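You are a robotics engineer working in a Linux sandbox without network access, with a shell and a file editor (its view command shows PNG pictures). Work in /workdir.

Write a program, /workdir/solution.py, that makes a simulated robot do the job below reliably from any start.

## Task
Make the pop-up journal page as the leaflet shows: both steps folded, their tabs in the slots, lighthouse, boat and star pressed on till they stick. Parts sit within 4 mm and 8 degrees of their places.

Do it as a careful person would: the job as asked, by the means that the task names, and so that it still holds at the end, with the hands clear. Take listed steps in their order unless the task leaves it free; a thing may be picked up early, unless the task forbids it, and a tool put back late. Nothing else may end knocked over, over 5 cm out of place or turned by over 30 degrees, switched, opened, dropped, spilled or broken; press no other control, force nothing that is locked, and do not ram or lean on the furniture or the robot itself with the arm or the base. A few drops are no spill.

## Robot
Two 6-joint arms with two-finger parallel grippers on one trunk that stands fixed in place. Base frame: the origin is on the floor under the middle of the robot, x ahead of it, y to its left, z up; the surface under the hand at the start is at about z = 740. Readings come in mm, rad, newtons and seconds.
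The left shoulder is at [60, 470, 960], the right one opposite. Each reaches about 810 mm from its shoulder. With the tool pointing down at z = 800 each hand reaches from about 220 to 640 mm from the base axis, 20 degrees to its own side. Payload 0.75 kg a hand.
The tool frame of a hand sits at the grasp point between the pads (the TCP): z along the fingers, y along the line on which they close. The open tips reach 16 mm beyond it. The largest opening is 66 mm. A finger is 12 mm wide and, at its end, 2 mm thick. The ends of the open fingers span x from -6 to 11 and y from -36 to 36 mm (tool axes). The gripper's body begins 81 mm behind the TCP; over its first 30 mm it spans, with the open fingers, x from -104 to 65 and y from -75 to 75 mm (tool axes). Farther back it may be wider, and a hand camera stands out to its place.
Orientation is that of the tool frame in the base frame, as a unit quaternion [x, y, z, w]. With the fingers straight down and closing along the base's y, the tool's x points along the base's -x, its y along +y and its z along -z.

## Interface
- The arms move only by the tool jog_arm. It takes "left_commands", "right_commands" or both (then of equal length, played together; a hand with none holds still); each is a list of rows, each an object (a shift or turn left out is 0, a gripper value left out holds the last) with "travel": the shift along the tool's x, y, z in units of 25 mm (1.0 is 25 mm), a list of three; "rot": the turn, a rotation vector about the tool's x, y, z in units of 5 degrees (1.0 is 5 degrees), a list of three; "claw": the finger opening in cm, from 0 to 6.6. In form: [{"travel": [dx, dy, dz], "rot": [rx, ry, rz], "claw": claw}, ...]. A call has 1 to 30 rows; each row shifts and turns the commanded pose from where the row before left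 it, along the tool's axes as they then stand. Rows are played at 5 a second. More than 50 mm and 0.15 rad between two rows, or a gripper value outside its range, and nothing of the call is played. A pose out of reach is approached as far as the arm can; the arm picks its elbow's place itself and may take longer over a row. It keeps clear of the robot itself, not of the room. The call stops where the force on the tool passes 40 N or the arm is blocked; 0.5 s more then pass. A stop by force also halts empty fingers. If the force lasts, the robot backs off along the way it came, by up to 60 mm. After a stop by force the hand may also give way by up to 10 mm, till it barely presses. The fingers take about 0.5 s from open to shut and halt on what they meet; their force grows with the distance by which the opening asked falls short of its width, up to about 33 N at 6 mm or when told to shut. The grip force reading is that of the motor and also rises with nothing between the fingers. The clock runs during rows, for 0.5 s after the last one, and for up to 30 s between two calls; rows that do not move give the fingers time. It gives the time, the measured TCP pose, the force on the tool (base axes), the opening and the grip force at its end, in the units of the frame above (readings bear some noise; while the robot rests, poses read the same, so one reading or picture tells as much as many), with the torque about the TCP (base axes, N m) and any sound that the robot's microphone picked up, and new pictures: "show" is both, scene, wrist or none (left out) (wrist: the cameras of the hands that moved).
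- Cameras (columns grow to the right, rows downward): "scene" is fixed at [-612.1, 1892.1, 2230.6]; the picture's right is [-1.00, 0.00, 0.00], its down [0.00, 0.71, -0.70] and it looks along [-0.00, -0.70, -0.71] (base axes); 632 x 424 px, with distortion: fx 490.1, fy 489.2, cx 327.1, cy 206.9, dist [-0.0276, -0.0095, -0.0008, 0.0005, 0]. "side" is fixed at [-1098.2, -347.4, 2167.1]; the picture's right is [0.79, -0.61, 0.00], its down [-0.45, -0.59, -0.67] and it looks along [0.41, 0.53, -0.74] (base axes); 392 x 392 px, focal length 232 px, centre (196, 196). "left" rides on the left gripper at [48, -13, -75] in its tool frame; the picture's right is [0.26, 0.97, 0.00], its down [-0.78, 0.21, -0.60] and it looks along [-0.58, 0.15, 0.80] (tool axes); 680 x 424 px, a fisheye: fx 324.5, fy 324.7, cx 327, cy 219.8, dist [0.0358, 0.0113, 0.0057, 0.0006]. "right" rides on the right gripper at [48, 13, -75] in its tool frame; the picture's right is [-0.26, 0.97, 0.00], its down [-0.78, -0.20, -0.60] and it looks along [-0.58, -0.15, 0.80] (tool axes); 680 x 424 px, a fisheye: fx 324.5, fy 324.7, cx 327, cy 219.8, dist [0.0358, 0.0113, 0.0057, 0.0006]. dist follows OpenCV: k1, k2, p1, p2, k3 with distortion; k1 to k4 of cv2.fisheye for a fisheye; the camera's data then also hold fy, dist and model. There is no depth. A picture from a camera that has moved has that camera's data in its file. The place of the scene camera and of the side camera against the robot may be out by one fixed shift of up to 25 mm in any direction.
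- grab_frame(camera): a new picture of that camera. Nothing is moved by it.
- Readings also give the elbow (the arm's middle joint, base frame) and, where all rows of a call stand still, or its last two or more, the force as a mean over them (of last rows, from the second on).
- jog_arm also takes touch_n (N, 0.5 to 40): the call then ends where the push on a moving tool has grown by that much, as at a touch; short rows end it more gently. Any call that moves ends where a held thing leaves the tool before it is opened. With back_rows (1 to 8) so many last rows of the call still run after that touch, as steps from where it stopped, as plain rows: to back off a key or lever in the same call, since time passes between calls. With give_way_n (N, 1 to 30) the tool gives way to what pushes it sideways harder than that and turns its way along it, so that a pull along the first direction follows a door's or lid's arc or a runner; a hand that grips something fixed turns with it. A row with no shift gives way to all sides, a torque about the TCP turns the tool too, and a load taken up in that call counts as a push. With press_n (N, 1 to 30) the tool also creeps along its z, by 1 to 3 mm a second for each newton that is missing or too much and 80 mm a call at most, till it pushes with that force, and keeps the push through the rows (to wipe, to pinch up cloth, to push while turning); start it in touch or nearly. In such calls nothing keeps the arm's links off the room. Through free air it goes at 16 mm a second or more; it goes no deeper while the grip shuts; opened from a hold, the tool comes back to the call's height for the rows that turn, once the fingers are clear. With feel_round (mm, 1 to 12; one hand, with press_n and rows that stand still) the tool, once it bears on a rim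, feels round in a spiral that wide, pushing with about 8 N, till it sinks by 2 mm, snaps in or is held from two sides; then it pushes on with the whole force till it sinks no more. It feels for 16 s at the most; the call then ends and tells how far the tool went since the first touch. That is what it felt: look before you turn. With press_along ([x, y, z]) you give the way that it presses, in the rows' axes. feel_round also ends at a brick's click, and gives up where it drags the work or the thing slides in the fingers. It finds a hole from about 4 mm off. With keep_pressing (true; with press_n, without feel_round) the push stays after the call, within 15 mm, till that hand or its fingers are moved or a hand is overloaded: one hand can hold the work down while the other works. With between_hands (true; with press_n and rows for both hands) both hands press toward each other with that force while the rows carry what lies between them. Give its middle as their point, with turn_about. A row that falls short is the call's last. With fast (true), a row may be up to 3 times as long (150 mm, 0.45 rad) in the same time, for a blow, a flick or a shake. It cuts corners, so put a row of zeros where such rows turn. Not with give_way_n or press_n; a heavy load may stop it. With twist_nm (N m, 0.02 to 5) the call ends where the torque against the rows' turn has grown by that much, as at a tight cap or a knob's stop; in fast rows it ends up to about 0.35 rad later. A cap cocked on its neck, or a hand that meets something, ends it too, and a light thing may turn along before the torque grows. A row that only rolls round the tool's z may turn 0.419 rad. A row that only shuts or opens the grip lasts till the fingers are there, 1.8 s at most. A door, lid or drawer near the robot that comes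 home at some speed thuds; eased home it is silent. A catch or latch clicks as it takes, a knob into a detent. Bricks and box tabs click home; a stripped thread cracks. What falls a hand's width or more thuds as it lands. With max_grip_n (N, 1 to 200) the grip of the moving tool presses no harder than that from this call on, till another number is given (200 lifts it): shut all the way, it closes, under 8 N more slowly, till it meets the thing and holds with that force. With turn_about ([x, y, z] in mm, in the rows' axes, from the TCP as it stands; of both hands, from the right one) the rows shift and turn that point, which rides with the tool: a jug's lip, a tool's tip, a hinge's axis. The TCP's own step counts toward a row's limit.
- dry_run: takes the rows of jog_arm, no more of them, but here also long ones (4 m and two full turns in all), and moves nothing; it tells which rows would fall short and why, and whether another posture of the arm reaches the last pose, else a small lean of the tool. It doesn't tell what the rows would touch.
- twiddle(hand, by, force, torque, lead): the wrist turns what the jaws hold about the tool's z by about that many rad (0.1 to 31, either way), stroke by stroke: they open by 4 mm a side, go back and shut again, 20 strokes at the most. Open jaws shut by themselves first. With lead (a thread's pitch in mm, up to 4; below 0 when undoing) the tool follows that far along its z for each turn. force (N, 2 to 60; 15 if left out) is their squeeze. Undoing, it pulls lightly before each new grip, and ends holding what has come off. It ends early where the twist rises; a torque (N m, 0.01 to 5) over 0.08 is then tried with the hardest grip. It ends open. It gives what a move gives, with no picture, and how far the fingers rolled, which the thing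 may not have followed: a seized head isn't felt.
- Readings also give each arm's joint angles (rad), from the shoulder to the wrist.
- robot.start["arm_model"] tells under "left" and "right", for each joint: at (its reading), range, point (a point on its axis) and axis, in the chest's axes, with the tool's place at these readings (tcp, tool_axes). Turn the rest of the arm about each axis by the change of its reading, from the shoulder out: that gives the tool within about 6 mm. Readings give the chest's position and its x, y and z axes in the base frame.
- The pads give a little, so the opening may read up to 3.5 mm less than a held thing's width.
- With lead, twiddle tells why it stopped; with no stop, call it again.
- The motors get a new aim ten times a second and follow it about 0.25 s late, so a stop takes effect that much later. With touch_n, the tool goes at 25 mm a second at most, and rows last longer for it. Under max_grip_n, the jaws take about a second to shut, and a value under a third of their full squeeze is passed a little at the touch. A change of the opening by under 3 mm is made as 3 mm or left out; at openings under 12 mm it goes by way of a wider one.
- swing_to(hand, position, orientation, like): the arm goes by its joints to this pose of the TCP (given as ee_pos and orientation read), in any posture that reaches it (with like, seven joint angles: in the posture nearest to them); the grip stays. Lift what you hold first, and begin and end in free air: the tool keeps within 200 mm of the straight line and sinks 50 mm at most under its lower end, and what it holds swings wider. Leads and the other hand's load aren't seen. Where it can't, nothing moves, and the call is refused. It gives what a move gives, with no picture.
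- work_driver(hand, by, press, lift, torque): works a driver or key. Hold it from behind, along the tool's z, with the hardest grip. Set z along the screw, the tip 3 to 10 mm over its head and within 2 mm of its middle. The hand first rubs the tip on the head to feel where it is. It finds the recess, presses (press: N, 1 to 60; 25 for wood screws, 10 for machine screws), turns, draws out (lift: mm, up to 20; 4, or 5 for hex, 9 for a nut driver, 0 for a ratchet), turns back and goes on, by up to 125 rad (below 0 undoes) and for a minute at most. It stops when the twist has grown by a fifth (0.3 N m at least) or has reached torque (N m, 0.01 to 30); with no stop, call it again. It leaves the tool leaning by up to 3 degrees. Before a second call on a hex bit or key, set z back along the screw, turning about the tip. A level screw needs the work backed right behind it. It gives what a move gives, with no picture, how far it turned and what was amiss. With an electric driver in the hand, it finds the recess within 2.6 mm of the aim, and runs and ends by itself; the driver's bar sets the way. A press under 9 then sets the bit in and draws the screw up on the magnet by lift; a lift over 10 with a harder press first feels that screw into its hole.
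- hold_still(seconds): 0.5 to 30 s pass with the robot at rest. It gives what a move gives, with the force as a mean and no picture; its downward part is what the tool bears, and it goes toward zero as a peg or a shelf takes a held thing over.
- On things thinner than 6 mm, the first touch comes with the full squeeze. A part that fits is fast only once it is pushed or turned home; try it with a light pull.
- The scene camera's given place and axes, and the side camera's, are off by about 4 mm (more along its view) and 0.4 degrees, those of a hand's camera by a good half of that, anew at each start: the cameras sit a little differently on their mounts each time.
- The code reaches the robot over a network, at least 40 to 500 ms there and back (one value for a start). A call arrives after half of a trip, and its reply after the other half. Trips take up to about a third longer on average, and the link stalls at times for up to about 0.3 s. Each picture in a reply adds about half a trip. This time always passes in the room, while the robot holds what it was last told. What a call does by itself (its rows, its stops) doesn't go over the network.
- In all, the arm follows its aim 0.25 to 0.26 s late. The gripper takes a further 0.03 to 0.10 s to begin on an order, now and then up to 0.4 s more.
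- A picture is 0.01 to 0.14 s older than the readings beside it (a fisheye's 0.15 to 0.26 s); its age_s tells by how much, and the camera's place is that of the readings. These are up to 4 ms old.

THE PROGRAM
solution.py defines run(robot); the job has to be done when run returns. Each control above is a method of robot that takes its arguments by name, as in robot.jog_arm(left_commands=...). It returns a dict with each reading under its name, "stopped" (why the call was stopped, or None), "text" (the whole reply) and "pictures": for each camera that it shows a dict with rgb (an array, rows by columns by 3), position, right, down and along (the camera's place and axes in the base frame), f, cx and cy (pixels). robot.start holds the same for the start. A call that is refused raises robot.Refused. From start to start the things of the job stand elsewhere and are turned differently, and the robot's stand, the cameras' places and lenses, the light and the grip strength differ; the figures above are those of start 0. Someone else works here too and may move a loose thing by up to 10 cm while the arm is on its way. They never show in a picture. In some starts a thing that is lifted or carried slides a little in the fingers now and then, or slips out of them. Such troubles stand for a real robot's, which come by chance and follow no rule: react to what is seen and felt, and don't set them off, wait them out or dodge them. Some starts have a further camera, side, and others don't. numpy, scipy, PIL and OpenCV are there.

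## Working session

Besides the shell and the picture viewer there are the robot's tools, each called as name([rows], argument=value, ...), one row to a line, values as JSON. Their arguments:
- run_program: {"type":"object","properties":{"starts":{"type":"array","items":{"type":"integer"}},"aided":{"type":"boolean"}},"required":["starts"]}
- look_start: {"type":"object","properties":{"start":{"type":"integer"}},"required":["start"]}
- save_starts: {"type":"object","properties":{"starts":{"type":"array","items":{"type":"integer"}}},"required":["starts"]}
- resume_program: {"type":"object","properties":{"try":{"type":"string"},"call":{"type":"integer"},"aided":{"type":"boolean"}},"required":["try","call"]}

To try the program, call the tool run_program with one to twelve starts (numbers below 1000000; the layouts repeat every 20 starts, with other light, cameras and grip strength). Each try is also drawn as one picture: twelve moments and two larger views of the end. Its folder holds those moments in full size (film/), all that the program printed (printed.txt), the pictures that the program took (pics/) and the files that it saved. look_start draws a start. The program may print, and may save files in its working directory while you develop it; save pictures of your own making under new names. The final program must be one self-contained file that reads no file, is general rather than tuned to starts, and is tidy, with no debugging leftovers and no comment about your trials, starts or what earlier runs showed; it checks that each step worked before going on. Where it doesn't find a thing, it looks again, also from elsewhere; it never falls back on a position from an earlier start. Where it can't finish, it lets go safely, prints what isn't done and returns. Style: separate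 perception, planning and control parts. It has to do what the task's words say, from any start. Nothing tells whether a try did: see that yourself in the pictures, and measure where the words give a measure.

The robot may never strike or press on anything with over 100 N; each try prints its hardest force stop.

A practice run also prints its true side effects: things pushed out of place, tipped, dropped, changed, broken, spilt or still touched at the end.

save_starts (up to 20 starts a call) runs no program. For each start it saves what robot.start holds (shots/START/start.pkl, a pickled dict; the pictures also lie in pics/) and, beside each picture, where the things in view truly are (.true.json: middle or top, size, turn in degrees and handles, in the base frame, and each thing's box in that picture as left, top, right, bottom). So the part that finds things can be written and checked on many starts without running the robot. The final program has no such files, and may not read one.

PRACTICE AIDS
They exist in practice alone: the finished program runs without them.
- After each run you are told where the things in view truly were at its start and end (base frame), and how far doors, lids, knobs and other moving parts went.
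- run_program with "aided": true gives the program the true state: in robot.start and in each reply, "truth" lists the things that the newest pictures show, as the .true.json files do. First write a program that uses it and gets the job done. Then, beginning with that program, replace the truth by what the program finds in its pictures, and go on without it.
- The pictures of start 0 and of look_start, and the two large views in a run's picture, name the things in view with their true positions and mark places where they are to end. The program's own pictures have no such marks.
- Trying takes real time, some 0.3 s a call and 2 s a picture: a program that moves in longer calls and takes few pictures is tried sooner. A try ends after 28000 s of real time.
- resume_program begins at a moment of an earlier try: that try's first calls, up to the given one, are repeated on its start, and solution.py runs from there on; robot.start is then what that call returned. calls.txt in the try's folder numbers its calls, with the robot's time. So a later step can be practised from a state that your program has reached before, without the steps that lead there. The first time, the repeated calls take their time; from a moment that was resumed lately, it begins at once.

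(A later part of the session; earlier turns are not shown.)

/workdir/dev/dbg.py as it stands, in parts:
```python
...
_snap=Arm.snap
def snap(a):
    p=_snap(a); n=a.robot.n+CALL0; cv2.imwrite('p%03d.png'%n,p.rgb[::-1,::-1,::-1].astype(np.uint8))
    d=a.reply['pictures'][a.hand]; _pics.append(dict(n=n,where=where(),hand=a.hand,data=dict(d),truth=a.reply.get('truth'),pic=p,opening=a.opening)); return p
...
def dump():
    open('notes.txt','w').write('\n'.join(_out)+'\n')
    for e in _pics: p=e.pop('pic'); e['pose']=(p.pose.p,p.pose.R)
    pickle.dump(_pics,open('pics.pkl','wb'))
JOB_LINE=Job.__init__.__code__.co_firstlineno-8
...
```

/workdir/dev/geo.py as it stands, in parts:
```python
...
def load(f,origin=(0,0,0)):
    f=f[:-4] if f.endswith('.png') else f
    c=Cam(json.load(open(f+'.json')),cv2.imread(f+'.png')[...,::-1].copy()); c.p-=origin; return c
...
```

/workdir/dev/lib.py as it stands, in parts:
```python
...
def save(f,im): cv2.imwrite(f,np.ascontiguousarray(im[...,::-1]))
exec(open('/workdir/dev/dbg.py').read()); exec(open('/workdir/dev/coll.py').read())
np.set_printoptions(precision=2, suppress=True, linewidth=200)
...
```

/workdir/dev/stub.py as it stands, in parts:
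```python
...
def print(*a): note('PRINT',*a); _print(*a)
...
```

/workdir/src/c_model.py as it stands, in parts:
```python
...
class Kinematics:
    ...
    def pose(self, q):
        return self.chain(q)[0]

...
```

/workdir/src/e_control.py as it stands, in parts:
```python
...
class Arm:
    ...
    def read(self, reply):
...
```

```bash
cd /workdir; ls -la runs/060_start13 | head -60; ls -la runs/060_start12 | grep -v png | head -50; cat runs/060_start13/printed.txt | head
```

```text
total 23816
drwxr-xr-x  4 agent agent    4096 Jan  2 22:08 .
drwxr-xr-x 90 agent agent    4096 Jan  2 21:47 ..
-rw-r--r--  1 agent agent    6556 Jan  1  1970 calls.txt
drwxr-xr-x  2 agent agent    4096 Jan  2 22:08 film
-rw-r--r--  1 agent agent 1377723 Jan  1  1970 film.png
-rw-r--r--  1 agent agent   34553 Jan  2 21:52 fold.low.ck
-rw-r--r--  1 agent agent   34766 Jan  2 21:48 fold.tall.ck
-rw-r--r--  1 agent agent  900005 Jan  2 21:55 latch.low.ck
-rw-r--r--  1 agent agent  900368 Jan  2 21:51 latch.tall.ck
-rw-r--r--  1 agent agent   35584 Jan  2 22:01 lay_star.star.ck
-rw-r--r--  1 agent agent  901308 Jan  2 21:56 make_room.low.ck
-rw-r--r--  1 agent agent  900171 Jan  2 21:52 make_room.tall.ck
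-rw-r--r--  1 agent agent   34579 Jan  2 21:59 mount_cutout.boat.ck
-rw-r--r--  1 agent agent   34982 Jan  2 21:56 mount_cutout.lighthouse.ck
-rw-r--r--  1 agent agent  383635 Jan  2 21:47 p005.png
-rw-r--r--  1 agent agent  378301 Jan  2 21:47 p007.png
-rw-r--r--  1 agent agent  401493 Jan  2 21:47 p009.png
-rw-r--r--  1 agent agent  411908 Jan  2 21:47 p011.png
-rw-r--r--  1 agent agent  451587 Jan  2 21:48 p015.png
-rw-r--r--  1 agent agent  443361 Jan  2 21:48 p017.png
-rw-r--r--  1 agent agent  441725 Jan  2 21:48 p019.png
-rw-r--r--  1 agent agent  453622 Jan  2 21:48 p022.png
-rw-r--r--  1 agent agent  388382 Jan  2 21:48 p027.png
-rw-r--r--  1 agent agent  454705 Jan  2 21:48 p034.png
-rw-r--r--  1 agent agent  448641 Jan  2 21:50 p065.png
-rw-r--r--  1 agent agent  445489 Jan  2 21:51 p073.png
-rw-r--r--  1 agent agent  449867 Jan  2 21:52 p088.png
-rw-r--r--  1 agent agent  433042 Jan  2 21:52 p097.png
-rw-r--r--  1 agent agent  404714 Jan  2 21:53 p104.png
-rw-r--r--  1 agent agent  393917 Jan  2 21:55 p136.png
-rw-r--r--  1 agent agent  400679 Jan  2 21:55 p147.png
-rw-r--r--  1 agent agent  400810 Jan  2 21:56 p161.png
-rw-r--r--  1 agent agent  429725 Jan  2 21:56 p170.png
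-rw-r--r--  1 agent agent  438963 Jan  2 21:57 p184.png
-rw-r--r--  1 agent agent  438807 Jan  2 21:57 p187.png
-rw-r--r--  1 agent agent  443277 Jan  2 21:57 p200.png
-rw-r--r--  1 agent agent  388472 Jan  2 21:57 p206.png
-rw-r--r--  1 agent agent  443410 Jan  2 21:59 p227.png
-rw-r--r--  1 agent agent  356111 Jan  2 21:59 p232.png
-rw-r--r--  1 agent agent  372887 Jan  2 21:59 p245.png
-rw-r--r--  1 agent agent  376443 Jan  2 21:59 p248.png
-rw-r--r--  1 agent agent  374368 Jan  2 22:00 p261.png
-rw-r--r--  1 agent agent  435485 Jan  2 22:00 p267.png
-rw-r--r--  1 agent agent  377274 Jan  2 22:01 p287.png
-rw-r--r--  1 agent agent  439274 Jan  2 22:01 p292.png
-rw-r--r--  1 agent agent  386498 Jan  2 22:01 p310.png
-rw-r--r--  1 agent agent  388351 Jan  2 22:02 p312.png
-rw-r--r--  1 agent agent  388029 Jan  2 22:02 p316.png
-rw-r--r--  1 agent agent  398738 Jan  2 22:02 p318.png
-rw-r--r--  1 agent agent  388036 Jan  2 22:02 p330.png
-rw-r--r--  1 agent agent  386306 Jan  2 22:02 p333.png
drwxr-xr-x  2 agent agent    4096 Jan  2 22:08 pics
-rw-r--r--  1 agent agent  900769 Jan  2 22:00 press_cutout.boat.ck
-rw-r--r--  1 agent agent  900420 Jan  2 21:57 press_cutout.lighthouse.ck
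-rw-r--r--  1 agent agent     110 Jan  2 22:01 printed.txt
-rw-r--r--  1 agent agent   34342 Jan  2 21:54 push_over.low.ck
-rw-r--r--  1 agent agent   34691 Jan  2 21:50 push_over.tall.ck
-rw-r--r--  1 agent agent   34336 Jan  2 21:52 raise_strip.low.ck
-rw-r--r--  1 agent agent   34919 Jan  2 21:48 raise_strip.tall.ck
total 57440
drwxr-xr-x  4 agent agent     4096 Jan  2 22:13 .
drwxr-xr-x 90 agent agent     4096 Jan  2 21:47 ..
-rw-r--r--  1 agent agent     7446 Jan  1  1970 calls.txt
drwxr-xr-x  2 agent agent     4096 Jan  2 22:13 film
-rw-r--r--  1 agent agent    34552 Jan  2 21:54 fold.low.ck
-rw-r--r--  1 agent agent    34765 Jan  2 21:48 fold.tall.ck
-rw-r--r--  1 agent agent   899997 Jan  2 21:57 latch.low.ck
-rw-r--r--  1 agent agent   900366 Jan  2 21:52 latch.tall.ck
-rw-r--r--  1 agent agent    35135 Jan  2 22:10 lay_star.star.ck
-rw-r--r--  1 agent agent   901305 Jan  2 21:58 make_room.low.ck
-rw-r--r--  1 agent agent   900168 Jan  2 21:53 make_room.tall.ck
-rw-r--r--  1 agent agent    34585 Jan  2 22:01 mount_cutout.boat.ck
-rw-r--r--  1 agent agent    34971 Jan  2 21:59 mount_cutout.lighthouse.ck
-rw-r--r--  1 agent agent    42779 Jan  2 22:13 notes.txt
drwxr-xr-x  2 agent agent     4096 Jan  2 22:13 pics
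-rw-r--r--  1 agent agent 33851403 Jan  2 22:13 pics.pkl
-rw-r--r--  1 agent agent   900769 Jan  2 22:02 press_cutout.boat.ck
-rw-r--r--  1 agent agent   900405 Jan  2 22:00 press_cutout.lighthouse.ck
-rw-r--r--  1 agent agent    34348 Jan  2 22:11 press_star.star.ck
-rw-r--r--  1 agent agent      180 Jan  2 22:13 printed.txt
-rw-r--r--  1 agent agent    34332 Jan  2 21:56 push_over.low.ck
-rw-r--r--  1 agent agent    34688 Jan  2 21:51 push_over.tall.ck
-rw-r--r--  1 agent agent    34326 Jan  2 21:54 raise_strip.low.ck
-rw-r--r--  1 agent agent    34915 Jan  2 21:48 raise_strip.tall.ck
-rw-r--r--  1 agent agent    85876 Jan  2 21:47 solution.py
-rw-r--r--  1 agent agent   900972 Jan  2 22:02 stand_cutout.boat.ck
-rw-r--r--  1 agent agent   900584 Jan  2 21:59 stand_cutout.lighthouse.ck
-rw-r--r--  1 agent agent    34964 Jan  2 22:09 take_star.star.ck
The lighthouse sits 1.6 mm and 0.5 degrees off its place.
The boat sits 2.6 mm and 2.6 degrees off its place.
```

```bash
cd /workdir; for s in 11 12 13 15 16 19; do echo "== $s"; ls -l --time-style=+%H:%M:%S runs/060_start$s/p*.png | awk '{print $6}' | python3 -c "
import sys
t=[sum(int(x)*k for x,k in zip(l.strip().split(':'),(3600,60,1))) for l in sys.stdin]
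g=[(b-a,a) for a,b in zip(t,t[1:])]
f=lambda s:'%02d:%02d:%02d'%(s//3600,s//60%60,s%60)
print('first',f(t[0]),'last',f(t[-1]),'largest gaps',[(d,f(a)) for d,a in sorted(g)[-2:]])"; done; for s in 11 12 15 16 19; do echo $s latch $(grep -c 'SEE latch' runs/060_start$s/notes.txt) bend $(grep -c 'feel_for_end' runs/060_start$s/notes.txt) push $(grep -c 'SEE push_over' runs/060_start$s/notes.txt) stand $(grep -c 'checkpoint stand' runs/060_start$s/notes.txt) press $(grep -c 'checkpoint press_c' runs/060_start$s/notes.txt) lay $(grep -c 'SEE lay_star' runs/060_start$s/notes.txt) fail $(grep -c 'LOOK FAILED' runs/060_start$s/notes.txt) stop $(grep -c 'STOP' runs/060_start$s/notes.txt); done; nproc; free -g
```

```text
== 11
first 21:47:46 last 22:09:30 largest gaps [(134, '21:48:43'), (392, '22:02:58')]
== 12
first 21:48:04 last 22:13:05 largest gaps [(157, '21:49:09'), (394, '22:02:50')]
== 13
first 21:47:45 last 22:02:51 largest gaps [(122, '21:53:08'), (136, '21:48:42')]
== 15
first 21:47:43 last 22:09:13 largest gaps [(135, '21:48:37'), (388, '22:02:45')]
== 16
first 21:48:02 last 22:13:03 largest gaps [(157, '21:49:04'), (370, '22:03:02')]
== 19
first 21:47:46 last 22:11:39 largest gaps [(153, '21:48:47'), (370, '22:02:46')]
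11 latch 2 bend 8 push 3 stand 2 press 2 lay 1 fail 0 stop 0
12 latch 2 bend 8 push 3 stand 2 press 2 lay 1 fail 0 stop 0
15 latch 2 bend 8 push 3 stand 2 press 2 lay 1 fail 0 stop 0
16 latch 2 bend 8 push 3 stand 2 press 2 lay 2 fail 0 stop 0
19 latch 2 bend 8 push 3 stand 2 press 2 lay 1 fail 0 stop 0
2
               total        used        free      shared  buff/cache   available
Mem:               3           0           3           0           0           3
Swap:              0           0           0
```

```bash
cd /workdir; cat src/b_vision.py src/b_vision2.py
```

```text
# ======================================================================================
# Perception
# ======================================================================================

OTHER, MAT, PAPER, WOOD, DARK, BLUE = range(6)


class Picture:
    """A hand camera's picture, with its fisheye lens and each pixel's material."""

    def __init__(self, data):
        self.rgb = np.asarray(data["rgb"]).astype(np.float32)
        self.focal = vec(data["f"], data.get("fy", data["f"]))
        self.centre = vec(data["cx"], data["cy"])
        self.dist = np.asarray(data["dist"], float)
        self.read_pose = Pose(data["position"],
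                              squared_up(np.column_stack([data["right"], data["down"], data["along"]])))
        self.grey = self.rgb.mean(axis=2)
        self.material = self._materials()
        self.pose = None        # the camera in the kit frame, once known
        self.shows_page = False
        self._tones = {}

    def _materials(self):
        """Sorts pixels by colour, judged against the green mat so that the light doesn't matter."""
        log = np.log(cv2.GaussianBlur(self.rgb, (0, 0), 1.0) + 4)
        green = log[..., 1] - 0.5 * (log[..., 0] + log[..., 2])
        cool = log[..., 2] - log[..., 0]
        level = log[..., 2]
        seed = (green > 0.09) & (cool > -0.05) & (log[..., 1] > math.log(55))
        material = np.full(green.shape, OTHER, np.uint8)
        if seed.sum() < 500:
            self.green = self.cool = self.level = np.zeros_like(green)
            return material
        mat_green = np.median(green[seed])
        self.green, self.cool = green - mat_green, cool - np.median(cool[seed])
        self.level = level - np.median(level[seed])
        material[(self.green < -0.09) & (self.cool > -0.3) & (self.level > 0.2)] = PAPER
        material[(self.cool < -0.3) & (self.level > -0.4)] = WOOD
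        material[self.cool - self.green > 0.35] = BLUE
        material[(self.green < -0.08) & (self.level < -0.4)] = DARK
        material[(self.green > -0.07) & (self.cool > -0.2) & (self.level > -0.7)] = MAT
        return material

    def tones(self, blur):
        """Lightness, warmth and greenness, on scales that the light's strength doesn't change."""
        if blur not in self._tones:
            mix = np.float32([[0.17, 0.17, 0.17], [1.0, 0.0, -1.0], [-0.75, 1.5, -0.75]])
            self._tones[blur] = cv2.GaussianBlur(np.log(self.rgb + 25) @ mix.T, (0, 0), 0.8 * blur)
        return self._tones[blur]

    def _bend(self, angle):
        a2, k = angle * angle, self.dist
        return 1 + a2 * (k[0] + a2 * (k[1] + a2 * (k[2] + a2 * k[3])))

    def project(self, points, pose=None):
        pose = pose or self.pose
        local = (np.asarray(points, float) - pose.p) @ pose.R
        radius = np.hypot(local[..., 0], local[..., 1]) + 1e-9
        angle = np.arctan2(radius, local[..., 2])
        return local[..., :2] * (angle * self._bend(angle) / radius)[..., None] * self.focal + self.centre

    def inside(self, pixels, margin=3):
        rows, columns = self.grey.shape
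        u, v = pixels[..., 0], pixels[..., 1]
        return (u >= margin) & (u < columns - 1 - margin) & (v >= margin) & (v < rows - 1 - margin)

    def sample(self, image, pixels):
        return map_coordinates(image, [pixels[..., 1], pixels[..., 0]], order=1, mode="nearest")

    def material_at(self, pixels):
        rows, columns = self.grey.shape
        u = np.clip(np.rint(pixels[..., 0]).astype(int), 0, columns - 1)
        v = np.clip(np.rint(pixels[..., 1]).astype(int), 0, rows - 1)
        return np.where(self.inside(pixels, 1), self.material[v, u], OTHER)


class Edges:
    """Points along model edges.  Seen from the camera, an edge's bright side is on its left."""

    def __init__(self):
        self.points, self.along, self.kinds = [], [], []

    def add(self, corners, kind, spacing=4.0):
        corners = np.asarray(corners, float)
        for a, b in zip(corners[:-1], corners[1:]):
            count = max(1, int(np.linalg.norm(b - a) / spacing))
            for i in range(count):
                self.points.append(a + (b - a) * (i + 0.5) / count)
                self.along.append(unit(b - a))
                self.kinds.append(kind)
        return self

    def add_flat(self, corners, z, kind, spacing=4.0):
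        return self.add([(x, y, z) for x, y in corners], kind, spacing)


def kit_edges(flat_steps):
    """The edges of the page, and the slots and strips of the steps that still lie flat."""
    edges = Edges()
    px, py = PAGE_HALF
    roots = [step.y + side * step.half_width for step in (LOW, TALL) for side in (-1, 1)]
    edges.add_flat([(px, roots[3]), (px, py), (-px, py), (-px, -py), (px, -py), (px, roots[0])], 0.0, "paper", 3.0)
    edges.add_flat([(px, roots[1]), (px, roots[2])], 0.0, "paper", 3.0)
    for step in flat_steps:
        y, w, x, end = step.y, step.half_width, step.slot_x, step.flat_end
        sx, sy = SLOT_HALF
        edges.add_flat([(x - sx, y - sy + 1), (x - sx, y + sy - 1)], 0.0, "slot", 2.0)
        edges.add_flat([(x + sx, y + sy - 1), (x + sx, y - sy + 1)], 0.0, "slot", 2.0)
        edges.add_flat([(x - 1, y + sy), (x + 1, y + sy)], 0.0, "slot", 1.0)
        edges.add_flat([(x + 1, y - sy), (x - 1, y - sy)], 0.0, "slot", 1.0)
        edges.add_flat([(px, y - w), (end, y - w), (end, y - TAB_HALF)], -0.15, "paper")
        edges.add_flat([(end, y + TAB_HALF), (end, y + w), (px, y + w)], -0.15, "paper")
    return edges


def match_edges(picture, pose, edges, reach):
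    """Finds each edge point in the picture within reach px of where pose puts it.

    Returns which were found, their pixels and the edges' normals there.
    """
    points, kinds = np.array(edges.points), np.array(edges.kinds)[:, None]
    pixels = picture.project(points, pose)
    tangent = unit(picture.project(points + 0.1 * np.array(edges.along), pose) - pixels + 1e-9)
    normal = np.column_stack([tangent[:, 1], -tangent[:, 0]])
    offsets = np.arange(-reach - 6, reach + 6.01, 0.5)
    line = pixels[:, None] + offsets[None, :, None] * normal[:, None]
    slope = gaussian_filter1d(picture.sample(picture.grey, line), 1.5, axis=1, order=1)
    material = picture.material_at(line)

    def beside(px, *wanted):
        return np.isin(np.roll(material, -int(2 * px), axis=1), wanted)

    fitting = (kinds == "paper") & beside(2.5, PAPER) & ~beside(5, BLUE) & (beside(-3, MAT) | beside(-5, MAT))
    fitting |= (kinds == "slot") & beside(5, PAPER) & (reach < 5)
    fitting |= (kinds == "finger") & beside(3, PAPER, MAT, WOOD) & beside(-3, DARK)
    fitting &= (np.abs(offsets) <= reach) & picture.inside(line) & (slope > 2)
    fitting &= (slope >= np.roll(slope, 1, axis=1)) & (slope >= np.roll(slope, -1, axis=1))
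    score = np.where(fitting, slope * np.exp(-0.5 * (offsets / reach) ** 2), 0)
    rows, best = np.arange(len(points)), score.argmax(axis=1)
    found = (score[rows, best] > 0) & ((points - pose.p) @ pose.R[:, 2] > 5)
    before, peak, after = slope[rows, best - 1], slope[rows, best], slope[rows, best + 1]
    fraction = np.clip(0.5 * (before - after) / np.minimum(before - 2 * peak + after, -1e-6), -0.5, 0.5)
    return found, pixels + (offsets[best] + 0.5 * fraction)[:, None] * normal, normal


@dataclass
class Fit:
    pose: Pose
    information: np.ndarray     # of a nudge of the pose, from the picture alone
    directions: np.ndarray      # of the edges at those of their points that were found where the pose puts them

    @property
    def support(self):
        return len(self.directions)

    @property
    def crosswise_support(self):
        """The support of the edges along x or of those along y, whichever is less."""
        return (np.abs(self.directions[:, :2]) > 0.7).sum(axis=0).min()


POSE_STEPS = vec(0.01, 0.01, 0.01, 1e-4, 1e-4, 1e-4)
SLIDE = vec(1, 1, 0, 0, 0, 1 / 150)                 # how a pose spreads for each mm that the page may have slid
WIDEST_SPREAD = vec(20, 20, 15, 0.08, 0.08, 0.08)
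REACHES = (40, 28, 18, 10, 6, 4, 2.5)


def fit_camera(picture, guess, edges, reaches, spread):
    """Moves the camera from guess (good to about spread) till the model's edges lie on the picture's."""
    points, change = np.array(edges.points), np.zeros(6)
    for reach in reaches:
        found, pixels, normal = match_edges(picture, guess.nudged(change), edges, reach)
        scale = max(0.4, reach / 6)

        def misses(c):
            return ((picture.project(points[found], guess.nudged(c)) - pixels[found]) * normal[found]).sum(axis=1)

        change, information = solve(
            lambda c: np.concatenate([softened(misses(c), scale) / (1.5 * scale), c / spread]), change, POSE_STEPS)
    return Fit(guess.nudged(change), information - np.diag(spread ** -2.0),
               np.array(edges.along)[found][np.abs(misses(change)) < 0.7])


def finger_edges(opening):
    """The fingers' outlines near their tips, in the tool frame."""
    edges = Edges()
    for sign in (1, -1):
        mirror = vec(1, sign, 1)
        front, back = (TIP.p + (d * TIP_HALF, opening / 2, 0) for d in (1, -1))
        outer = front + (0, 2.34, 0)
        outer_way, back_way = vec(0.204, 0.42, -1), vec(-0.356, 0.098, -1)
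        for line in ([outer + 20 * outer_way, outer + 2 * outer_way], [back + 3 * back_way, back + 40 * back_way],
                     [front - (2, 0, 0), back + (2, 0, 0)]):
            edges.add((np.array(line) * mirror)[::-sign], "finger", 1.5)
    return edges


def find_kit(picture, flat_steps):
    """The page's rough pose in the frame that the picture is placed in, searched for all over the plane z = 0."""
    cell, half, pad = 5.0, 450.0, 56
    gx, gy = np.meshgrid(*[np.arange(-half, half, cell)] * 2, indexing="ij")
    ground = np.stack([gx + picture.pose.p[0], gy + picture.pose.p[1], 0 * gx], axis=-1)
    seen = picture.material_at(picture.project(ground))
    seen[(ground - picture.pose.p) @ picture.pose.R[:, 2] < 20] = OTHER
    on_mat, on_paper = (np.pad((seen == m).astype(np.float32), pad) for m in (MAT, PAPER))
    tx, ty = np.meshgrid(*[np.arange(-pad, pad + 1) * cell] * 2, indexing="ij")
    best = (-np.inf, None)
    for yaw in range(-45, 46, 3):
        x, y, _ = np.tensordot(about(Z, -yaw), np.stack([tx, ty, 0 * tx]), 1)
        paper = (np.abs(x) < PAGE_HALF[0]) & (np.abs(y) < PAGE_HALF[1])
        for step in flat_steps:
            paper |= (x > 0) & (x < step.flat_end) & (np.abs(y - step.y) < step.half_width)
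        rim = (cv2.dilate(paper.astype(np.uint8), np.ones((11, 11))) > 0) & ~paper
        score = (cv2.matchTemplate(on_mat, (2.0 * rim - 2.0 * paper).astype(np.float32), cv2.TM_CCORR)
                 + cv2.matchTemplate(on_paper, (1.0 * paper - 2.0 * rim).astype(np.float32), cv2.TM_CCORR))
        i, j = np.unravel_index(score.argmax(), score.shape)
        if score[i, j] > best[0]:
            best = (score[i, j], Pose(ground[i, j], about(Z, yaw)))
    return best[1]


def locate(picture, flat_steps, spread=WIDEST_SPREAD):
    """Places a picture against the page: within spread of its pose so far, or wherever it fits clearly better."""
    edges, afresh = kit_edges(flat_steps), find_kit(picture, flat_steps).inverse() @ picture.pose
    best = None
    for guess, first, slid in ((picture.pose, 4, 0), (picture.pose, 2, 5), (picture.pose, 0, 10), (afresh, 0, 20)):
        fit = fit_camera(picture, guess, edges, REACHES[first:], np.minimum(spread + slid * SLIDE, WIDEST_SPREAD))
        if best is None or fit.support > 1.15 * best.support:
            best = fit
    return best


# ---- outlines of the parts and the steps

WARMER, BLUER = vec(0, 1, -0.5), vec(-0.4, -1, -0.3)    # how a cutout and the star differ in tone from what is round them


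def pieces(corners, length=9.0):
    """A chain of corners, cut into short lines."""
    corners, lines = np.asarray(corners, float), []
    for a, b in zip(corners[:-1], corners[1:]):
        cuts = np.linspace(a, b, math.ceil(np.linalg.norm(b - a) / length) + 1)
        lines += zip(cuts[:-1], cuts[1:])
    return lines


def contrasts(picture, lines, blur, tint):
    """How much more of the tint there is left of each line than right of it; with no tint, how much the sides differ."""
    ends = picture.project(lines).astype(np.float32)
    along = ends[..., 1, :] - ends[..., 0, :]
    across = unit(along + 1e-4)[..., None, ::-1] * np.float32([blur, -blur])
    points = ends[..., :1, :] + along[..., None, :] * np.linspace(0.1, 0.9, 5, dtype=np.float32)[:, None]
    left, right = (cv2.remap(picture.tones(blur), (points + side * across).reshape(len(lines), -1, 2), None,
                             cv2.INTER_LINEAR, borderMode=cv2.BORDER_REPLICATE) for side in (1, -1))
    difference = (left - right).reshape(*lines.shape[:2], 5, 3).mean(axis=2)
    return (np.linalg.norm(difference, axis=-1) if tint is None else difference @ tint) * picture.inside(ends).all(axis=-1)


def trace(picture, outline, start, spread, coarsest, tint=None):
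    """Searches about start for the values at which outline(values) best lies on colour edges.

    A population of guesses is bred while the picture, blurred by coarsest px at first, gets sharper; that is
    repeated till the best result has come up twice.  Returns it and the share of the outline that is on an edge.
    """
    random, start, spread = np.random.default_rng(0), vec(*start), vec(*spread)
    weights = np.linalg.norm(np.diff(picture.project(outline(start[None])[0]), axis=1)[:, 0], axis=1) + 8
    weights /= weights.sum()

    def breed():
        guesses = random.normal(size=(3000, len(start)))
        for blur, scatter in zip(np.repeat(np.geomspace(coarsest, 1.2, 5), 6), np.geomspace(0.3, 0.01, 30)):
            contrast = contrasts(picture, outline(start + guesses * spread), blur, tint)
            costs = 0.01 * (guesses ** 2).sum(axis=1) - np.arcsinh(contrast / 0.1) @ weights
            order = np.argsort(costs)
            best = guesses[order[:40]]
            a, b, c = best[random.integers(len(best), size=(3, 360))]
            guesses = np.vstack([best, a + 0.6 * (b - c) + scatter * random.normal(size=a.shape)])
        return costs[order[0]], start + best[0] * spread, float((contrast[order[0]] > 0.07) @ weights)

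    results = [breed()]
    while len(results) < 2 or (len(results) < 6 and results[1][0] > results[0][0] + 0.02):
        results = sorted(results + [breed()], key=lambda result: result[0])
    return results[0][1:]


def trace_part(picture, lines, tint, guess, spread, coarsest=4.0, pivot=(0, 0, 0)):
    """The pose of a stiff thing with these lines, and how surely it is seen.

    The guess is good to about spread: mm along and degrees about its own axes, at the pivot.
    """
    lines, guess = np.array(lines) - pivot, guess @ Pose(pivot)

    def outline(values):
        turns = Rotation.from_rotvec(values[:, 3:], degrees=True).as_matrix()
        return guess.apply((lines.reshape(-1, 3) @ turns.transpose(0, 2, 1) + values[:, None, :3])).reshape(-1, *lines.shape)

    values, share = trace(picture, outline, np.zeros(6), spread, coarsest, tint)
    return guess @ Pose(values[:3], turn(np.radians(values[3:]))) @ Pose(-vec(*pivot)), share


def cutout_lines(part, eye, with_rim=False):
    """A cutout's silhouette from a point in front of it, in its frame; with_rim, also the front edge of its rim."""
    ring = [vec(0, -y, z) for y, z in part.profile] + [vec(0, y, z) for y, z in part.profile[::-1] if y]
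    sides = list(zip(ring, ring[1:] + ring[:1]))
    depths = [X * CARD / 2 * np.sign((eye - a) @ np.cross(X, b - a)) for a, b in sides]
    lines = []
    for (a, b), depth, before in zip(sides, depths, depths[-1:] + depths):
        lines += pieces([a + before, a + depth, b + depth])
        if with_rim and depth[0] > 0:
            lines += pieces([b - depth, a - depth])
    return lines


def star_lines(up_to):
    """The edges of the star's two squares, as far as they lie right of a line across it."""
    def at(degrees, radius, z):
        return about(Z, degrees) @ vec(radius, 0, z)

    notch = STAR_POINT * math.cos(math.radians(45)) / math.cos(math.radians(22.5))
    lines = pieces([at(degrees, STAR_POINT, 0.6) for degrees in range(45, 406, 90)], 11)
    for degrees in range(0, 360, 90):
        lines += pieces([at(degrees - 22.5, notch, 0), at(degrees, STAR_POINT, 0), at(degrees + 22.5, notch, 0)], 13)
    return np.array([line for line in lines if max(line[0][1], line[1][1]) < up_to])


def see_cutout(picture, part, guess, spread, in_holder=False):
    """A cutout from in front.  Its holder hides its foot; on the page the lower end of its colours stands out most."""
    lines = [(a, b) for a, b in cutout_lines(part, guess.inverse().apply(picture.pose.p)) if min(a[2], b[2]) > 10]
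    if not in_holder:
        y, z = part.coloured_foot
        lines += pieces([(-CARD / 2, y, z), (-CARD / 2, -y, z)], 6)
    return trace_part(picture, lines, WARMER, guess, spread)


def see_held_cutout(picture, part, guess):
    """A cutout in the fingers, by what shows of it, nearly edge on, under their tips."""
    eye, tip = guess.inverse().apply(picture.pose.p), vec(0, part.step.side * (TIP_HALF + 3), part.grip_z)
    under = part.step.side * np.cross(X, tip - eye)
    lines = [(a, b) for a, b in cutout_lines(part, eye, with_rim=part is LIGHTHOUSE) if min((a - eye) @ under, (b - eye) @ under) > 0]
    return trace_part(picture, lines, WARMER, guess, (1, 4, 1.2, 3, 1.5, 1.5), 2.5, (0, 0, part.grip_z))


def see_star(picture, guess, spread, bend=(0, 0.1), up_to=math.inf, tint=BLUER):
    """The star's pose if it were stretched out from its far point along its middle third, and how surely it is seen.

    The guess is good to about spread; the far third droops by bend: so many degrees, give or take so many.
    """
    lines, point = star_lines(up_to) + STAR_POINT * Y, guess @ Pose(-STAR_POINT * Y)
    far = np.minimum(lines[..., 1], STAR_POINT - STAR_BENDS).reshape(-1, 1)

    def outline(values):
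        droop = np.radians(values[:, None, 6:])
        bent = lines.reshape(-1, 3) + far * ((np.cos(droop) - 1) * Y + np.sin(droop) * Z)
        turns = Rotation.from_rotvec(values[:, 3:6], degrees=True).as_matrix()
        return point.apply(bent @ turns.transpose(0, 2, 1) + values[:, None, :3]).reshape(-1, *lines.shape)

    values, share = trace(picture, outline, (0,) * 6 + bend[:1], spread + bend[1:], 4.0, tint)
    return point @ Pose(values[:3], turn(np.radians(values[3:6]))) @ Pose(STAR_POINT * Y), share


def see_waiting(picture, part, guess, doubt):
    """A part in its holder, within about doubt mm of the guess."""
    if part is STAR:
        return see_star(picture, guess, (doubt, doubt, 1.0, 1, 1, 3 + doubt / 5), tint=None if doubt < 10 else BLUER)
    return see_cutout(picture, part, guess, (doubt, doubt, 0.5, 1, 3, 1 + doubt / 5), in_holder=True)


CREASED = (65, 55, 45), (15, 15, 18)    # the angles of a strip's creases in three states, and how far its panels may stray
SPRUNG = (78, 65, 45), (15, 20, 22)
LATCHED = (88, 91, 90), (5, 1, 5)


def see_step(picture, step, start, spread):
    """The angles of a strip's three creases, and how surely they are seen."""
    cuts = np.linspace(0, 1, 5)[:, None]
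    across = np.linspace(-1, 1, 6)[:, None] * step.half_width * step.side * Y

    def outline(headings):
        corners = step.corners(np.diff(headings, prepend=0))
        panels = corners[:, :-1, None] + cuts * np.diff(corners, axis=1)[:, :, None]
        chains = [panels + across[-1], panels[:, 1:2] + across[0], corners[:, 1:3, None] + across]
        return np.concatenate([np.stack([chain[:, :, :-1], chain[:, :, 1:]], axis=3).reshape(len(headings), -1, 2, 3)
                               for chain in chains], axis=1)

    headings, share = trace(picture, outline, np.cumsum(start), spread, 5.0)
    return np.diff(headings, prepend=0), share
```

```bash
cd /workdir; dmesg 2>/dev/null | tail -3; cat dev/t.sh; for s in 11 12 15 16 19; do echo == $s; grep -n 'tuck_in\|SEE latch' runs/060_start$s/notes.txt | tail -7 | cut -c1-170; done
```

```text
#!/bin/bash
# tuck lines: dev/t.sh RUNDIR
grep 'tuck_in\|^SEE \(latch\|push\)' /workdir/runs/$1/notes.txt | grep -v checkpoint | sed -E 's/ pg[-0-9,]+//; s/tuck_in:[0-9]+ //; s/^#//' | grep -v '^[0-9]* . \[[-0-9 ]* \(1[0-3][0-9]\|[89][0-9]\)\] m' | cut -c1-100
== 11
172:#143 tuck_in:204 r [41 -65 17] m [3.4 -2.9 -1.4] w 66.0 g1 pg303,30,0 [84 98 56] tab [1.3 2.6]
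173:#145 tuck_in:206 l [-4 78 3] m [2.1 -3.4 0.2] w 0.0 g16 pg303,30,0 [85 92 90] tab [19.5 0.3]
174:#146 tuck_in:206 r [46 -65 19] m [3.1 -2.7 -1.3] w 55.8 g2 pg303,30,0 [85 92 86] tab [16.7 0.4]
175:#147 tuck_in:210 r [46 -65 10] m [2.8 -2.6 -0.5] w 55.5 g1 pg303,30,0 [85 94 85] tab [17.4 -1.3] click
176:#148 tuck_in:211 r [45 -66 9] m [1.9 -3.8 -2.4] w 66.0 g0 pg303,30,0 [85 94 85] tab [17.4 -1.3]
177:#149 tuck_in:212 r [46 -66 99] m [3.6 -3.5 -2 ] w 66.0 g0 pg303,29,0 [85 94 85] tab [17.3 -1.2]
183:SEE latch low [85 93 84] 0.96 true [85 94 85]
== 12
187:#157 tuck_in:206 r [42 -64 19] m [-0.6 -1.8 -0.7] w 57.8 g7 pg266,-18,0 [91 88 79] tab [9.2 0 ]
188:#159 tuck_in:210 l [-3 79 3] m [3.3 -2.5 0.4] w 0.0 g20 pg266,-18,0 [89 89 88] tab [16 -0.2]
189:#160 tuck_in:210 r [44 -63 11] m [1.7 -1.4 -0.1] w 55.3 g1 pg266,-18,0 [88 90 88] tab [16.8 -0.2]
190:#161 tuck_in:210 r [45 -63 8] m [1.2 -1.1 -1.8] w 54.9 g0 pg266,-18,0 [88 91 88] tab [17.3 -0.7] click
191:#162 tuck_in:211 r [44 -63 8] m [0.6 -1.4 -2 ] w 65.9 g0 pg266,-18,0 [88 91 88] tab [17.3 -0.7]
192:#163 tuck_in:212 r [44 -63 99] m [0.3 -0.7 -1.2] w 65.9 g0 pg266,-18,0 [88 91 88] tab [17.3 -0.7]
198:SEE latch low [88 90 87] 1.0 true [88 91 88]
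== 15
168:#138 tuck_in:204 r [40 -63 18] m [2.5 -1.1 -0.3] w 65.9 g0 pg304,-21,0 [85 96 55] tab [-0 2.8]
169:#140 tuck_in:206 l [-5 77 3] m [1.3 -4 0.2] w 0.0 g24 pg304,-21,0 [88 89 91] tab [18.2 0.3]
170:#141 tuck_in:206 r [44 -63 19] m [1.7 -1.3 -0.5] w 53.8 g1 pg304,-21,0 [88 90 91] tab [18.6 0.2]
171:#142 tuck_in:210 r [44 -63 12] m [1.7 -1.4 0.9] w 53.8 g0 pg304,-21,0 [88 91 90] tab [19 -0.7] click
172:#143 tuck_in:211 r [43 -65 10] m [0.7 -2.6 -1 ] w 65.9 g0 pg304,-21,0 [88 91 90] tab [19 -0.7]
173:#144 tuck_in:212 r [45 -65 99] m [2.2 -2.8 -2.3] w 65.9 g0 pg304,-21,0 [88 91 90] tab [19 -0.7]
179:SEE latch low [88 91 89] 0.96 true [88 91 90]
== 16
169:#140 tuck_in:204 r [40 -65 17] m [2.2 -2.7 -0.7] w 66.0 g1 pg302,30,0 [86 95 56] tab [-0.4 2.4]
170:#141 tuck_in:206 r [44 -65 19] m [0.8 -3.1 -0.7] w 55.8 g3 pg302,30,0 [90 89 85] tab [13.9 -0 ]
171:#143 tuck_in:210 l [-4 78 2] m [2.2 -3.1 -0.4] w 0.0 g22 pg302,30,0 [87 92 87] tab [17 -0.8]
172:#144 tuck_in:210 r [45 -64 10] m [2.1 -2 -0.9] w 55.2 g1 pg302,30,0 [87 92 87] tab [17.1 -1.1]
173:#145 tuck_in:211 r [44 -65 8] m [1.1 -3.2 -3 ] w 66.0 g0 pg302,30,0 [87 92 87] tab [17.1 -1.1]
174:#146 tuck_in:212 r [46 -65 100] m [2.8 -3 -1.2] w 66.0 g0 pg302,30,0 [87 92 87] tab [17.1 -1.1]
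180:SEE latch low [87 91 86] 0.96 true [87 92 87]
== 19
169:#140 tuck_in:206 l [-3 78 3] m [2.9 -3.1 0.7] w 0.0 g22 pg354,30,0 [90 88 89] tab [16 -0]
170:#141 tuck_in:206 r [44 -63 20] m [1.3 -0.8 -0.2] w 54.7 g2 pg354,30,0 [90 88 90] tab [16.3 -0.1]
171:#142 tuck_in:210 r [44 -62 12] m [1.4 -0.5 1.5] w 54.9 g2 pg354,30,0 [90 88 89] tab [16.6 -0.1]
172:#143 tuck_in:210 r [44 -63 10] m [0.7 -0.5 -0.2] w 54.5 g1 pg354,30,0 [90 89 90] tab [17.3 -0.7] click
173:#144 tuck_in:211 r [44 -63 10] m [0.5 -1.3 -0.3] w 65.9 g0 pg354,30,0 [90 89 90] tab [17.3 -0.7]
174:#145 tuck_in:212 r [43 -63 97] m [-0.7 -1.3 -2.8] w 65.9 g0 pg354,30,0 [90 89 90] tab [17.3 -0.7]
180:SEE latch low [90 89 89] 0.96 true [90 89 90]
```

```bash
cd /workdir; for s in 11 12 15 16 19; do echo == $s; grep 'press_cutout\|SEE view_cutout' runs/060_start$s/notes.txt | grep -v checkpoint | tail -9 | cut -c1-170; done | head -60; python3 - <<'E'
import pickle,numpy as np
for s in (11,12,15,16,19):
    P=pickle.load(open(f'/workdir/runs/060_start{s}/pics.pkl','rb'))
    T={t['name']:t for t in P[-1]['truth']}
    print(s,[(n.replace('pop-up page ',''),round(t['now'],1)) for n,t in T.items() if 'now' in t])
E
```

```text
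== 11
#268 press_cutout:346 r [42 -51 46] m [-1.3 0.7 -0.4] w 66.0 g0 pg303,31,1 [10.2 -51.6 0.7] yaw 3.0 tilt 80 [85 94 85]
#269 press_cutout:347 r [42 -52 19] m [-1.4 0.3 -0.2] w 66.0 g0 pg303,31,1 [11.2 -51.6 0.7] yaw 3.0 tilt 80 [85 94 85]
#270 press_cutout:348 r [44 -53 19] m [1.1 -0.8 -0.2] w 54.7 g22 pg302,30,0 [17.4 -51 0.2] yaw 0.0 tilt 89 [87 93 89]
#271 press_cutout:349 r [44 -53 19] m [1.2 -0.8 -0.2] w 54.7 g22 pg303,30,0 [17.4 -51 0.2] yaw 0.0 tilt 89 [87 93 89]
#272 press_cutout:350 r [44 -53 19] m [1.6 -1 -0.4] w 54.7 g22 pg303,30,0 [16.4 -51 0.2] yaw 0.0 tilt 89 [87 93 89]
#273 press_cutout:351 r [44 -53 19] m [1.4 -1.4 -0.2] w 54.7 g22 pg303,30,0 [16.4 -51 1.2] yaw 0.0 tilt 89 [87 93 89]
#274 press_cutout:352 r [41 -52 19] m [-0.9 -0.1 0 ] w 65.7 g0 pg303,30,0 [16.4 -51 0.2] yaw 0.0 tilt 89 [87 93 89]
#275 press_cutout:353 r [42 -52 108] m [-0.1 0.3 -0.7] w 65.7 g0 pg303,30,0 [17.4 -52 0.2] yaw 0.0 tilt 89 [87 93 89]
SEE view_cutout boat [17.8 -51.2 34 ] -0.1 sh 1.0 err [-0.2 0.8 -0.2] -0.1
== 12
#288 press_cutout:345 r [43 -53 46] m [0.6 -0.5 0.1] w 65.9 g0 pg296,-16,-1 [15.9 -50.7 0.2] yaw 2.0 tilt 90 [88 91 91]
#289 press_cutout:347 r [42 -54 18] m [-0.4 -2 -1.5] w 65.9 g0 pg296,-16,-1 [15.9 -50.7 0.2] yaw 2.0 tilt 90 [88 91 91]
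#290 press_cutout:348 r [44 -55 17] m [1.5 -2.7 -1.6] w 54.5 g26 pg296,-16,-1 [15.9 -51.7 0.2] yaw 0.0 tilt 90 [89 91 90]
#291 press_cutout:349 r [44 -55 17] m [1.6 -2.8 -1.6] w 54.5 g26 pg296,-16,-1 [15.9 -51.7 0.2] yaw 0.0 tilt 90 [89 91 90]
#292 press_cutout:350 r [44 -55 17] m [1.6 -2.9 -1.6] w 54.5 g26 pg296,-17,-1 [15.9 -50.7 0.2] yaw 0.0 tilt 90 [89 91 90]
#293 press_cutout:351 r [44 -55 17] m [1.7 -3 -1.6] w 54.5 g26 pg296,-17,-1 [16.9 -50.7 0.2] yaw 0.0 tilt 90 [89 91 90]
#294 press_cutout:352 r [44 -55 17] m [1.4 -3.1 -1.5] w 65.5 g0 pg296,-17,-1 [17.5 -50.7 0.2] yaw 0.0 tilt 91 [89 91 90]
#295 press_cutout:353 r [42 -53 109] m [-0.4 -0.9 0.1] w 65.5 g0 pg296,-17,-1 [17.5 -50.7 0.2] yaw 0.0 tilt 91 [89 91 90]
SEE view_cutout boat [16.8 -50.8 33.9] -0.3 sh 1.0 err [-0 -0.1 -0.3] -0.3
== 15
#272 press_cutout:346 r [42 -52 46] m [-1.9 0.1 0.4] w 65.5 g0 pg305,-20,0 [10.5 -54 0.8] yaw 0.0 tilt 79 [88 91 90]
#273 press_cutout:347 r [42 -53 18] m [-0.9 -1.1 -1.2] w 65.5 g0 pg305,-20,0 [10.5 -54 0.8] yaw 0.0 tilt 79 [88 91 90]
#274 press_cutout:348 r [44 -53 18] m [1.3 -1.4 -1 ] w 54.6 g23 pg305,-21,0 [17.6 -53 0.2] yaw 0.0 tilt 91 [89 91 90]
#275 press_cutout:349 r [44 -53 18] m [1.4 -1.5 -1 ] w 54.6 g23 pg305,-21,0 [17.6 -53 0.2] yaw 0.0 tilt 91 [89 91 90]
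#276 press_cutout:350 r [44 -54 18] m [1.8 -1.7 -1.1] w 54.6 g24 pg305,-21,0 [17.6 -53 0.2] yaw 0.0 tilt 91 [89 91 90]
#277 press_cutout:351 r [44 -54 18] m [1.7 -2.1 -0.9] w 54.6 g23 pg305,-21,0 [17.6 -54 0.2] yaw 0.0 tilt 91 [89 91 90]
#278 press_cutout:352 r [44 -54 18] m [1.2 -1.8 -0.7] w 65.5 g0 pg305,-21,0 [17.6 -54 0.2] yaw 0.0 tilt 91 [89 91 90]
#279 press_cutout:353 r [44 -53 110] m [1.1 -0.8 1.1] w 65.5 g0 pg306,-22,0 [16.6 -53 0.2] yaw 0.0 tilt 91 [89 91 90]
SEE view_cutout boat [16.7 -53.3 33.9] -0.1 sh 1.0 err [0.7 -0.3 -0.3] -0.1
== 16
#260 press_cutout:345 r [42 -53 47] m [0.3 -0.8 0.6] w 66.0 g0 pg304,32,0 [11.5 -53.2 0.4] yaw 3.0 tilt 84 [87 92 87]
#261 press_cutout:347 r [44 -52 20] m [1.7 0.3 1.2] w 66.0 g0 pg304,32,0 [11.5 -53.2 0.4] yaw 3.0 tilt 84 [87 92 87]
#262 press_cutout:348 r [46 -52 20] m [3.7 0.4 1.2] w 55.0 g22 pg305,32,0 [16.8 -53 0.2] yaw 0.0 tilt 88 [87 92 90]
#263 press_cutout:349 r [46 -52 20] m [3.8 0.5 1.2] w 55.0 g22 pg305,32,0 [16.8 -53 0.2] yaw 0.0 tilt 88 [87 92 90]
#264 press_cutout:350 r [46 -52 20] m [3.7 0.4 1.2] w 55.0 g21 pg305,32,0 [16.8 -53 0.2] yaw 0.0 tilt 88 [87 92 90]
#265 press_cutout:351 r [46 -52 20] m [4 0.3 1.3] w 55.0 g22 pg306,32,0 [16.4 -53 0.2] yaw 0.0 tilt 89 [87 92 90]
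#266 press_cutout:352 r [46 -51 21] m [4 0.7 1.5] w 65.9 g0 pg306,32,0 [16.4 -54 0.2] yaw 0.0 tilt 89 [87 92 90]
#267 press_cutout:353 r [46 -54 110] m [3.2 -2 0.5] w 65.9 g0 pg306,32,0 [17.4 -54 0.2] yaw 0.0 tilt 89 [87 92 90]
SEE view_cutout boat [18 -53 34] 0.1 sh 1.0 err [-0 0 -0.2] 0.1
== 19
#261 press_cutout:346 r [41 -51 46] m [-0.7 1 -0.2] w 65.9 g0 pg356,32,0 [9.5 -51 0.8] yaw 0.0 tilt 79 [89 89 90]
#262 press_cutout:347 r [41 -51 19] m [-1.2 1 -0.2] w 65.9 g0 pg356,32,0 [9.5 -51 0.8] yaw 0.0 tilt 79 [89 89 90]
#263 press_cutout:348 r [45 -52 19] m [2.5 0.2 -0 ] w 54.5 g23 pg357,32,0 [17.2 -52 0.2] yaw 0.0 tilt 92 [90 90 91]
#264 press_cutout:349 r [45 -52 19] m [2.8 0.2 0 ] w 54.5 g23 pg357,32,0 [17.2 -52 0.2] yaw 0.0 tilt 92 [90 90 91]
#265 press_cutout:350 r [45 -52 19] m [2.7 0 0 ] w 54.5 g24 pg357,32,0 [17.2 -52 0.2] yaw 0.0 tilt 92 [90 90 91]
#266 press_cutout:351 r [46 -52 19] m [3.2 -0.2 0.1] w 54.5 g24 pg357,32,0 [18.2 -52 0.2] yaw 0.0 tilt 92 [90 90 91]
#267 press_cutout:352 r [45 -53 19] m [3 -0.7 -0.1] w 65.5 g0 pg358,31,0 [17.2 -51 0.2] yaw 0.0 tilt 92 [90 90 91]
#268 press_cutout:353 r [41 -51 108] m [-1.5 1.3 -1.3] w 65.5 g0 pg358,31,0 [17.2 -52 0.2] yaw 0.0 tilt 92 [90 90 91]
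SEE view_cutout boat [16 -52 33.9] -0.2 sh 1.0 err [0 -0 -0.3] -0.2
11 [('tall step face', 89.7), ('tall step top', 91.1), ('tall step back', 89.0), ('low step face', 88.6), ('low step top', 92.8), ('low step back', 87.2)]
12 [('tall step face', 91.1), ('tall step top', 89.6), ('tall step back', 90.4), ('low step face', 90.2), ('low step top', 91.1), ('low step back', 88.9)]
15 [('tall step face', 91.2), ('tall step top', 89.6), ('tall step back', 90.5), ('low step face', 90.4), ('low step top', 90.9), ('low step back', 89.1)]
16 [('tall step face', 91.4), ('tall step top', 89.2), ('tall step back', 90.8), ('low step face', 89.3), ('low step top', 91.9), ('low step back', 86.7)]
19 [('tall step face', 90.7), ('tall step top', 90.0), ('tall step back', 90.0), ('low step face', 91.2), ('low step top', 90.1), ('low step back', 90.0)]
```

```bash
cd /workdir; grep -h -o 'STOP .*' runs/05*/notes.txt runs/060*/notes.txt | sed -E 's/[0-9]+/N/g' | sort | uniq -c | sort -rn | head; grep -h 'left the tool' -r runs/*/notes.txt runs/*/printed.txt | head -3 | cut -c1-250; grep checkpoint runs/060_start19/notes.txt | tail -3
python3 - <<'E'
s=open('/workdir/dev/dbg.py').read()
s=s.replace("""def snap(a):
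    p=_snap(a);""","""def _slim():
    for e in _pics:
        if 'pic' in e: p=e.pop('pic'); e['pose']=(p.pose.p,p.pose.R)
def snap(a):
    _slim(); p=_snap(a);""").replace("    for e in _pics: p=e.pop('pic'); e['pose']=(p.pose.p,p.pose.R)\n    pickle","    _slim()\n    pickle")
open('/workdir/dev/dbg.py','w').write(s)
E
grep -n '_slim' dev/dbg.py; df -h /workdir | tail -1; du -sh runs
```

```text
<run_path>.Trouble: the left arm was stopped: stopped in row 2 (left hand): the held thing left the tool; the commanded pose is now the measured one
close p05 #253 l [51.3 65.1 38.1] miss [2.8 -0.9 11.1] w 45.6 1.4 [88.7, 82.7, 82.2] tab [18.6 5.9] [254.0, 33.0, 750.0] [('stopped', 'stopped in row 1 (left hand): the held thing left the tool; the commanded pose is now the measured one'), ('stopped
slide p12 #268 l [56.1 64.1 30.8] miss [4.4 -1.9 10.8] w 38.0 2.0 [87.5, 90.0, 98.5] tab [39.8 -0. ] [254.0, 32.0, 750.0] [('stopped', 'stopped in row 3 (left hand): the held thing left the tool; the commanded pose is now the measured one'), ('stoppe
checkpoint take_star.star 278
checkpoint lay_star.star 296
checkpoint press_star.star 321
41:def _slim():
45:    _slim(); p=_snap(a); n=a.robot.n+CALL0; cv2.imwrite('p%03d.png'%n,p.rgb[::-1,::-1,::-1].astype(np.uint8))
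57:    _slim()
/dev/vda        252G  5.0G   77G   7% /
3.5G	runs
```

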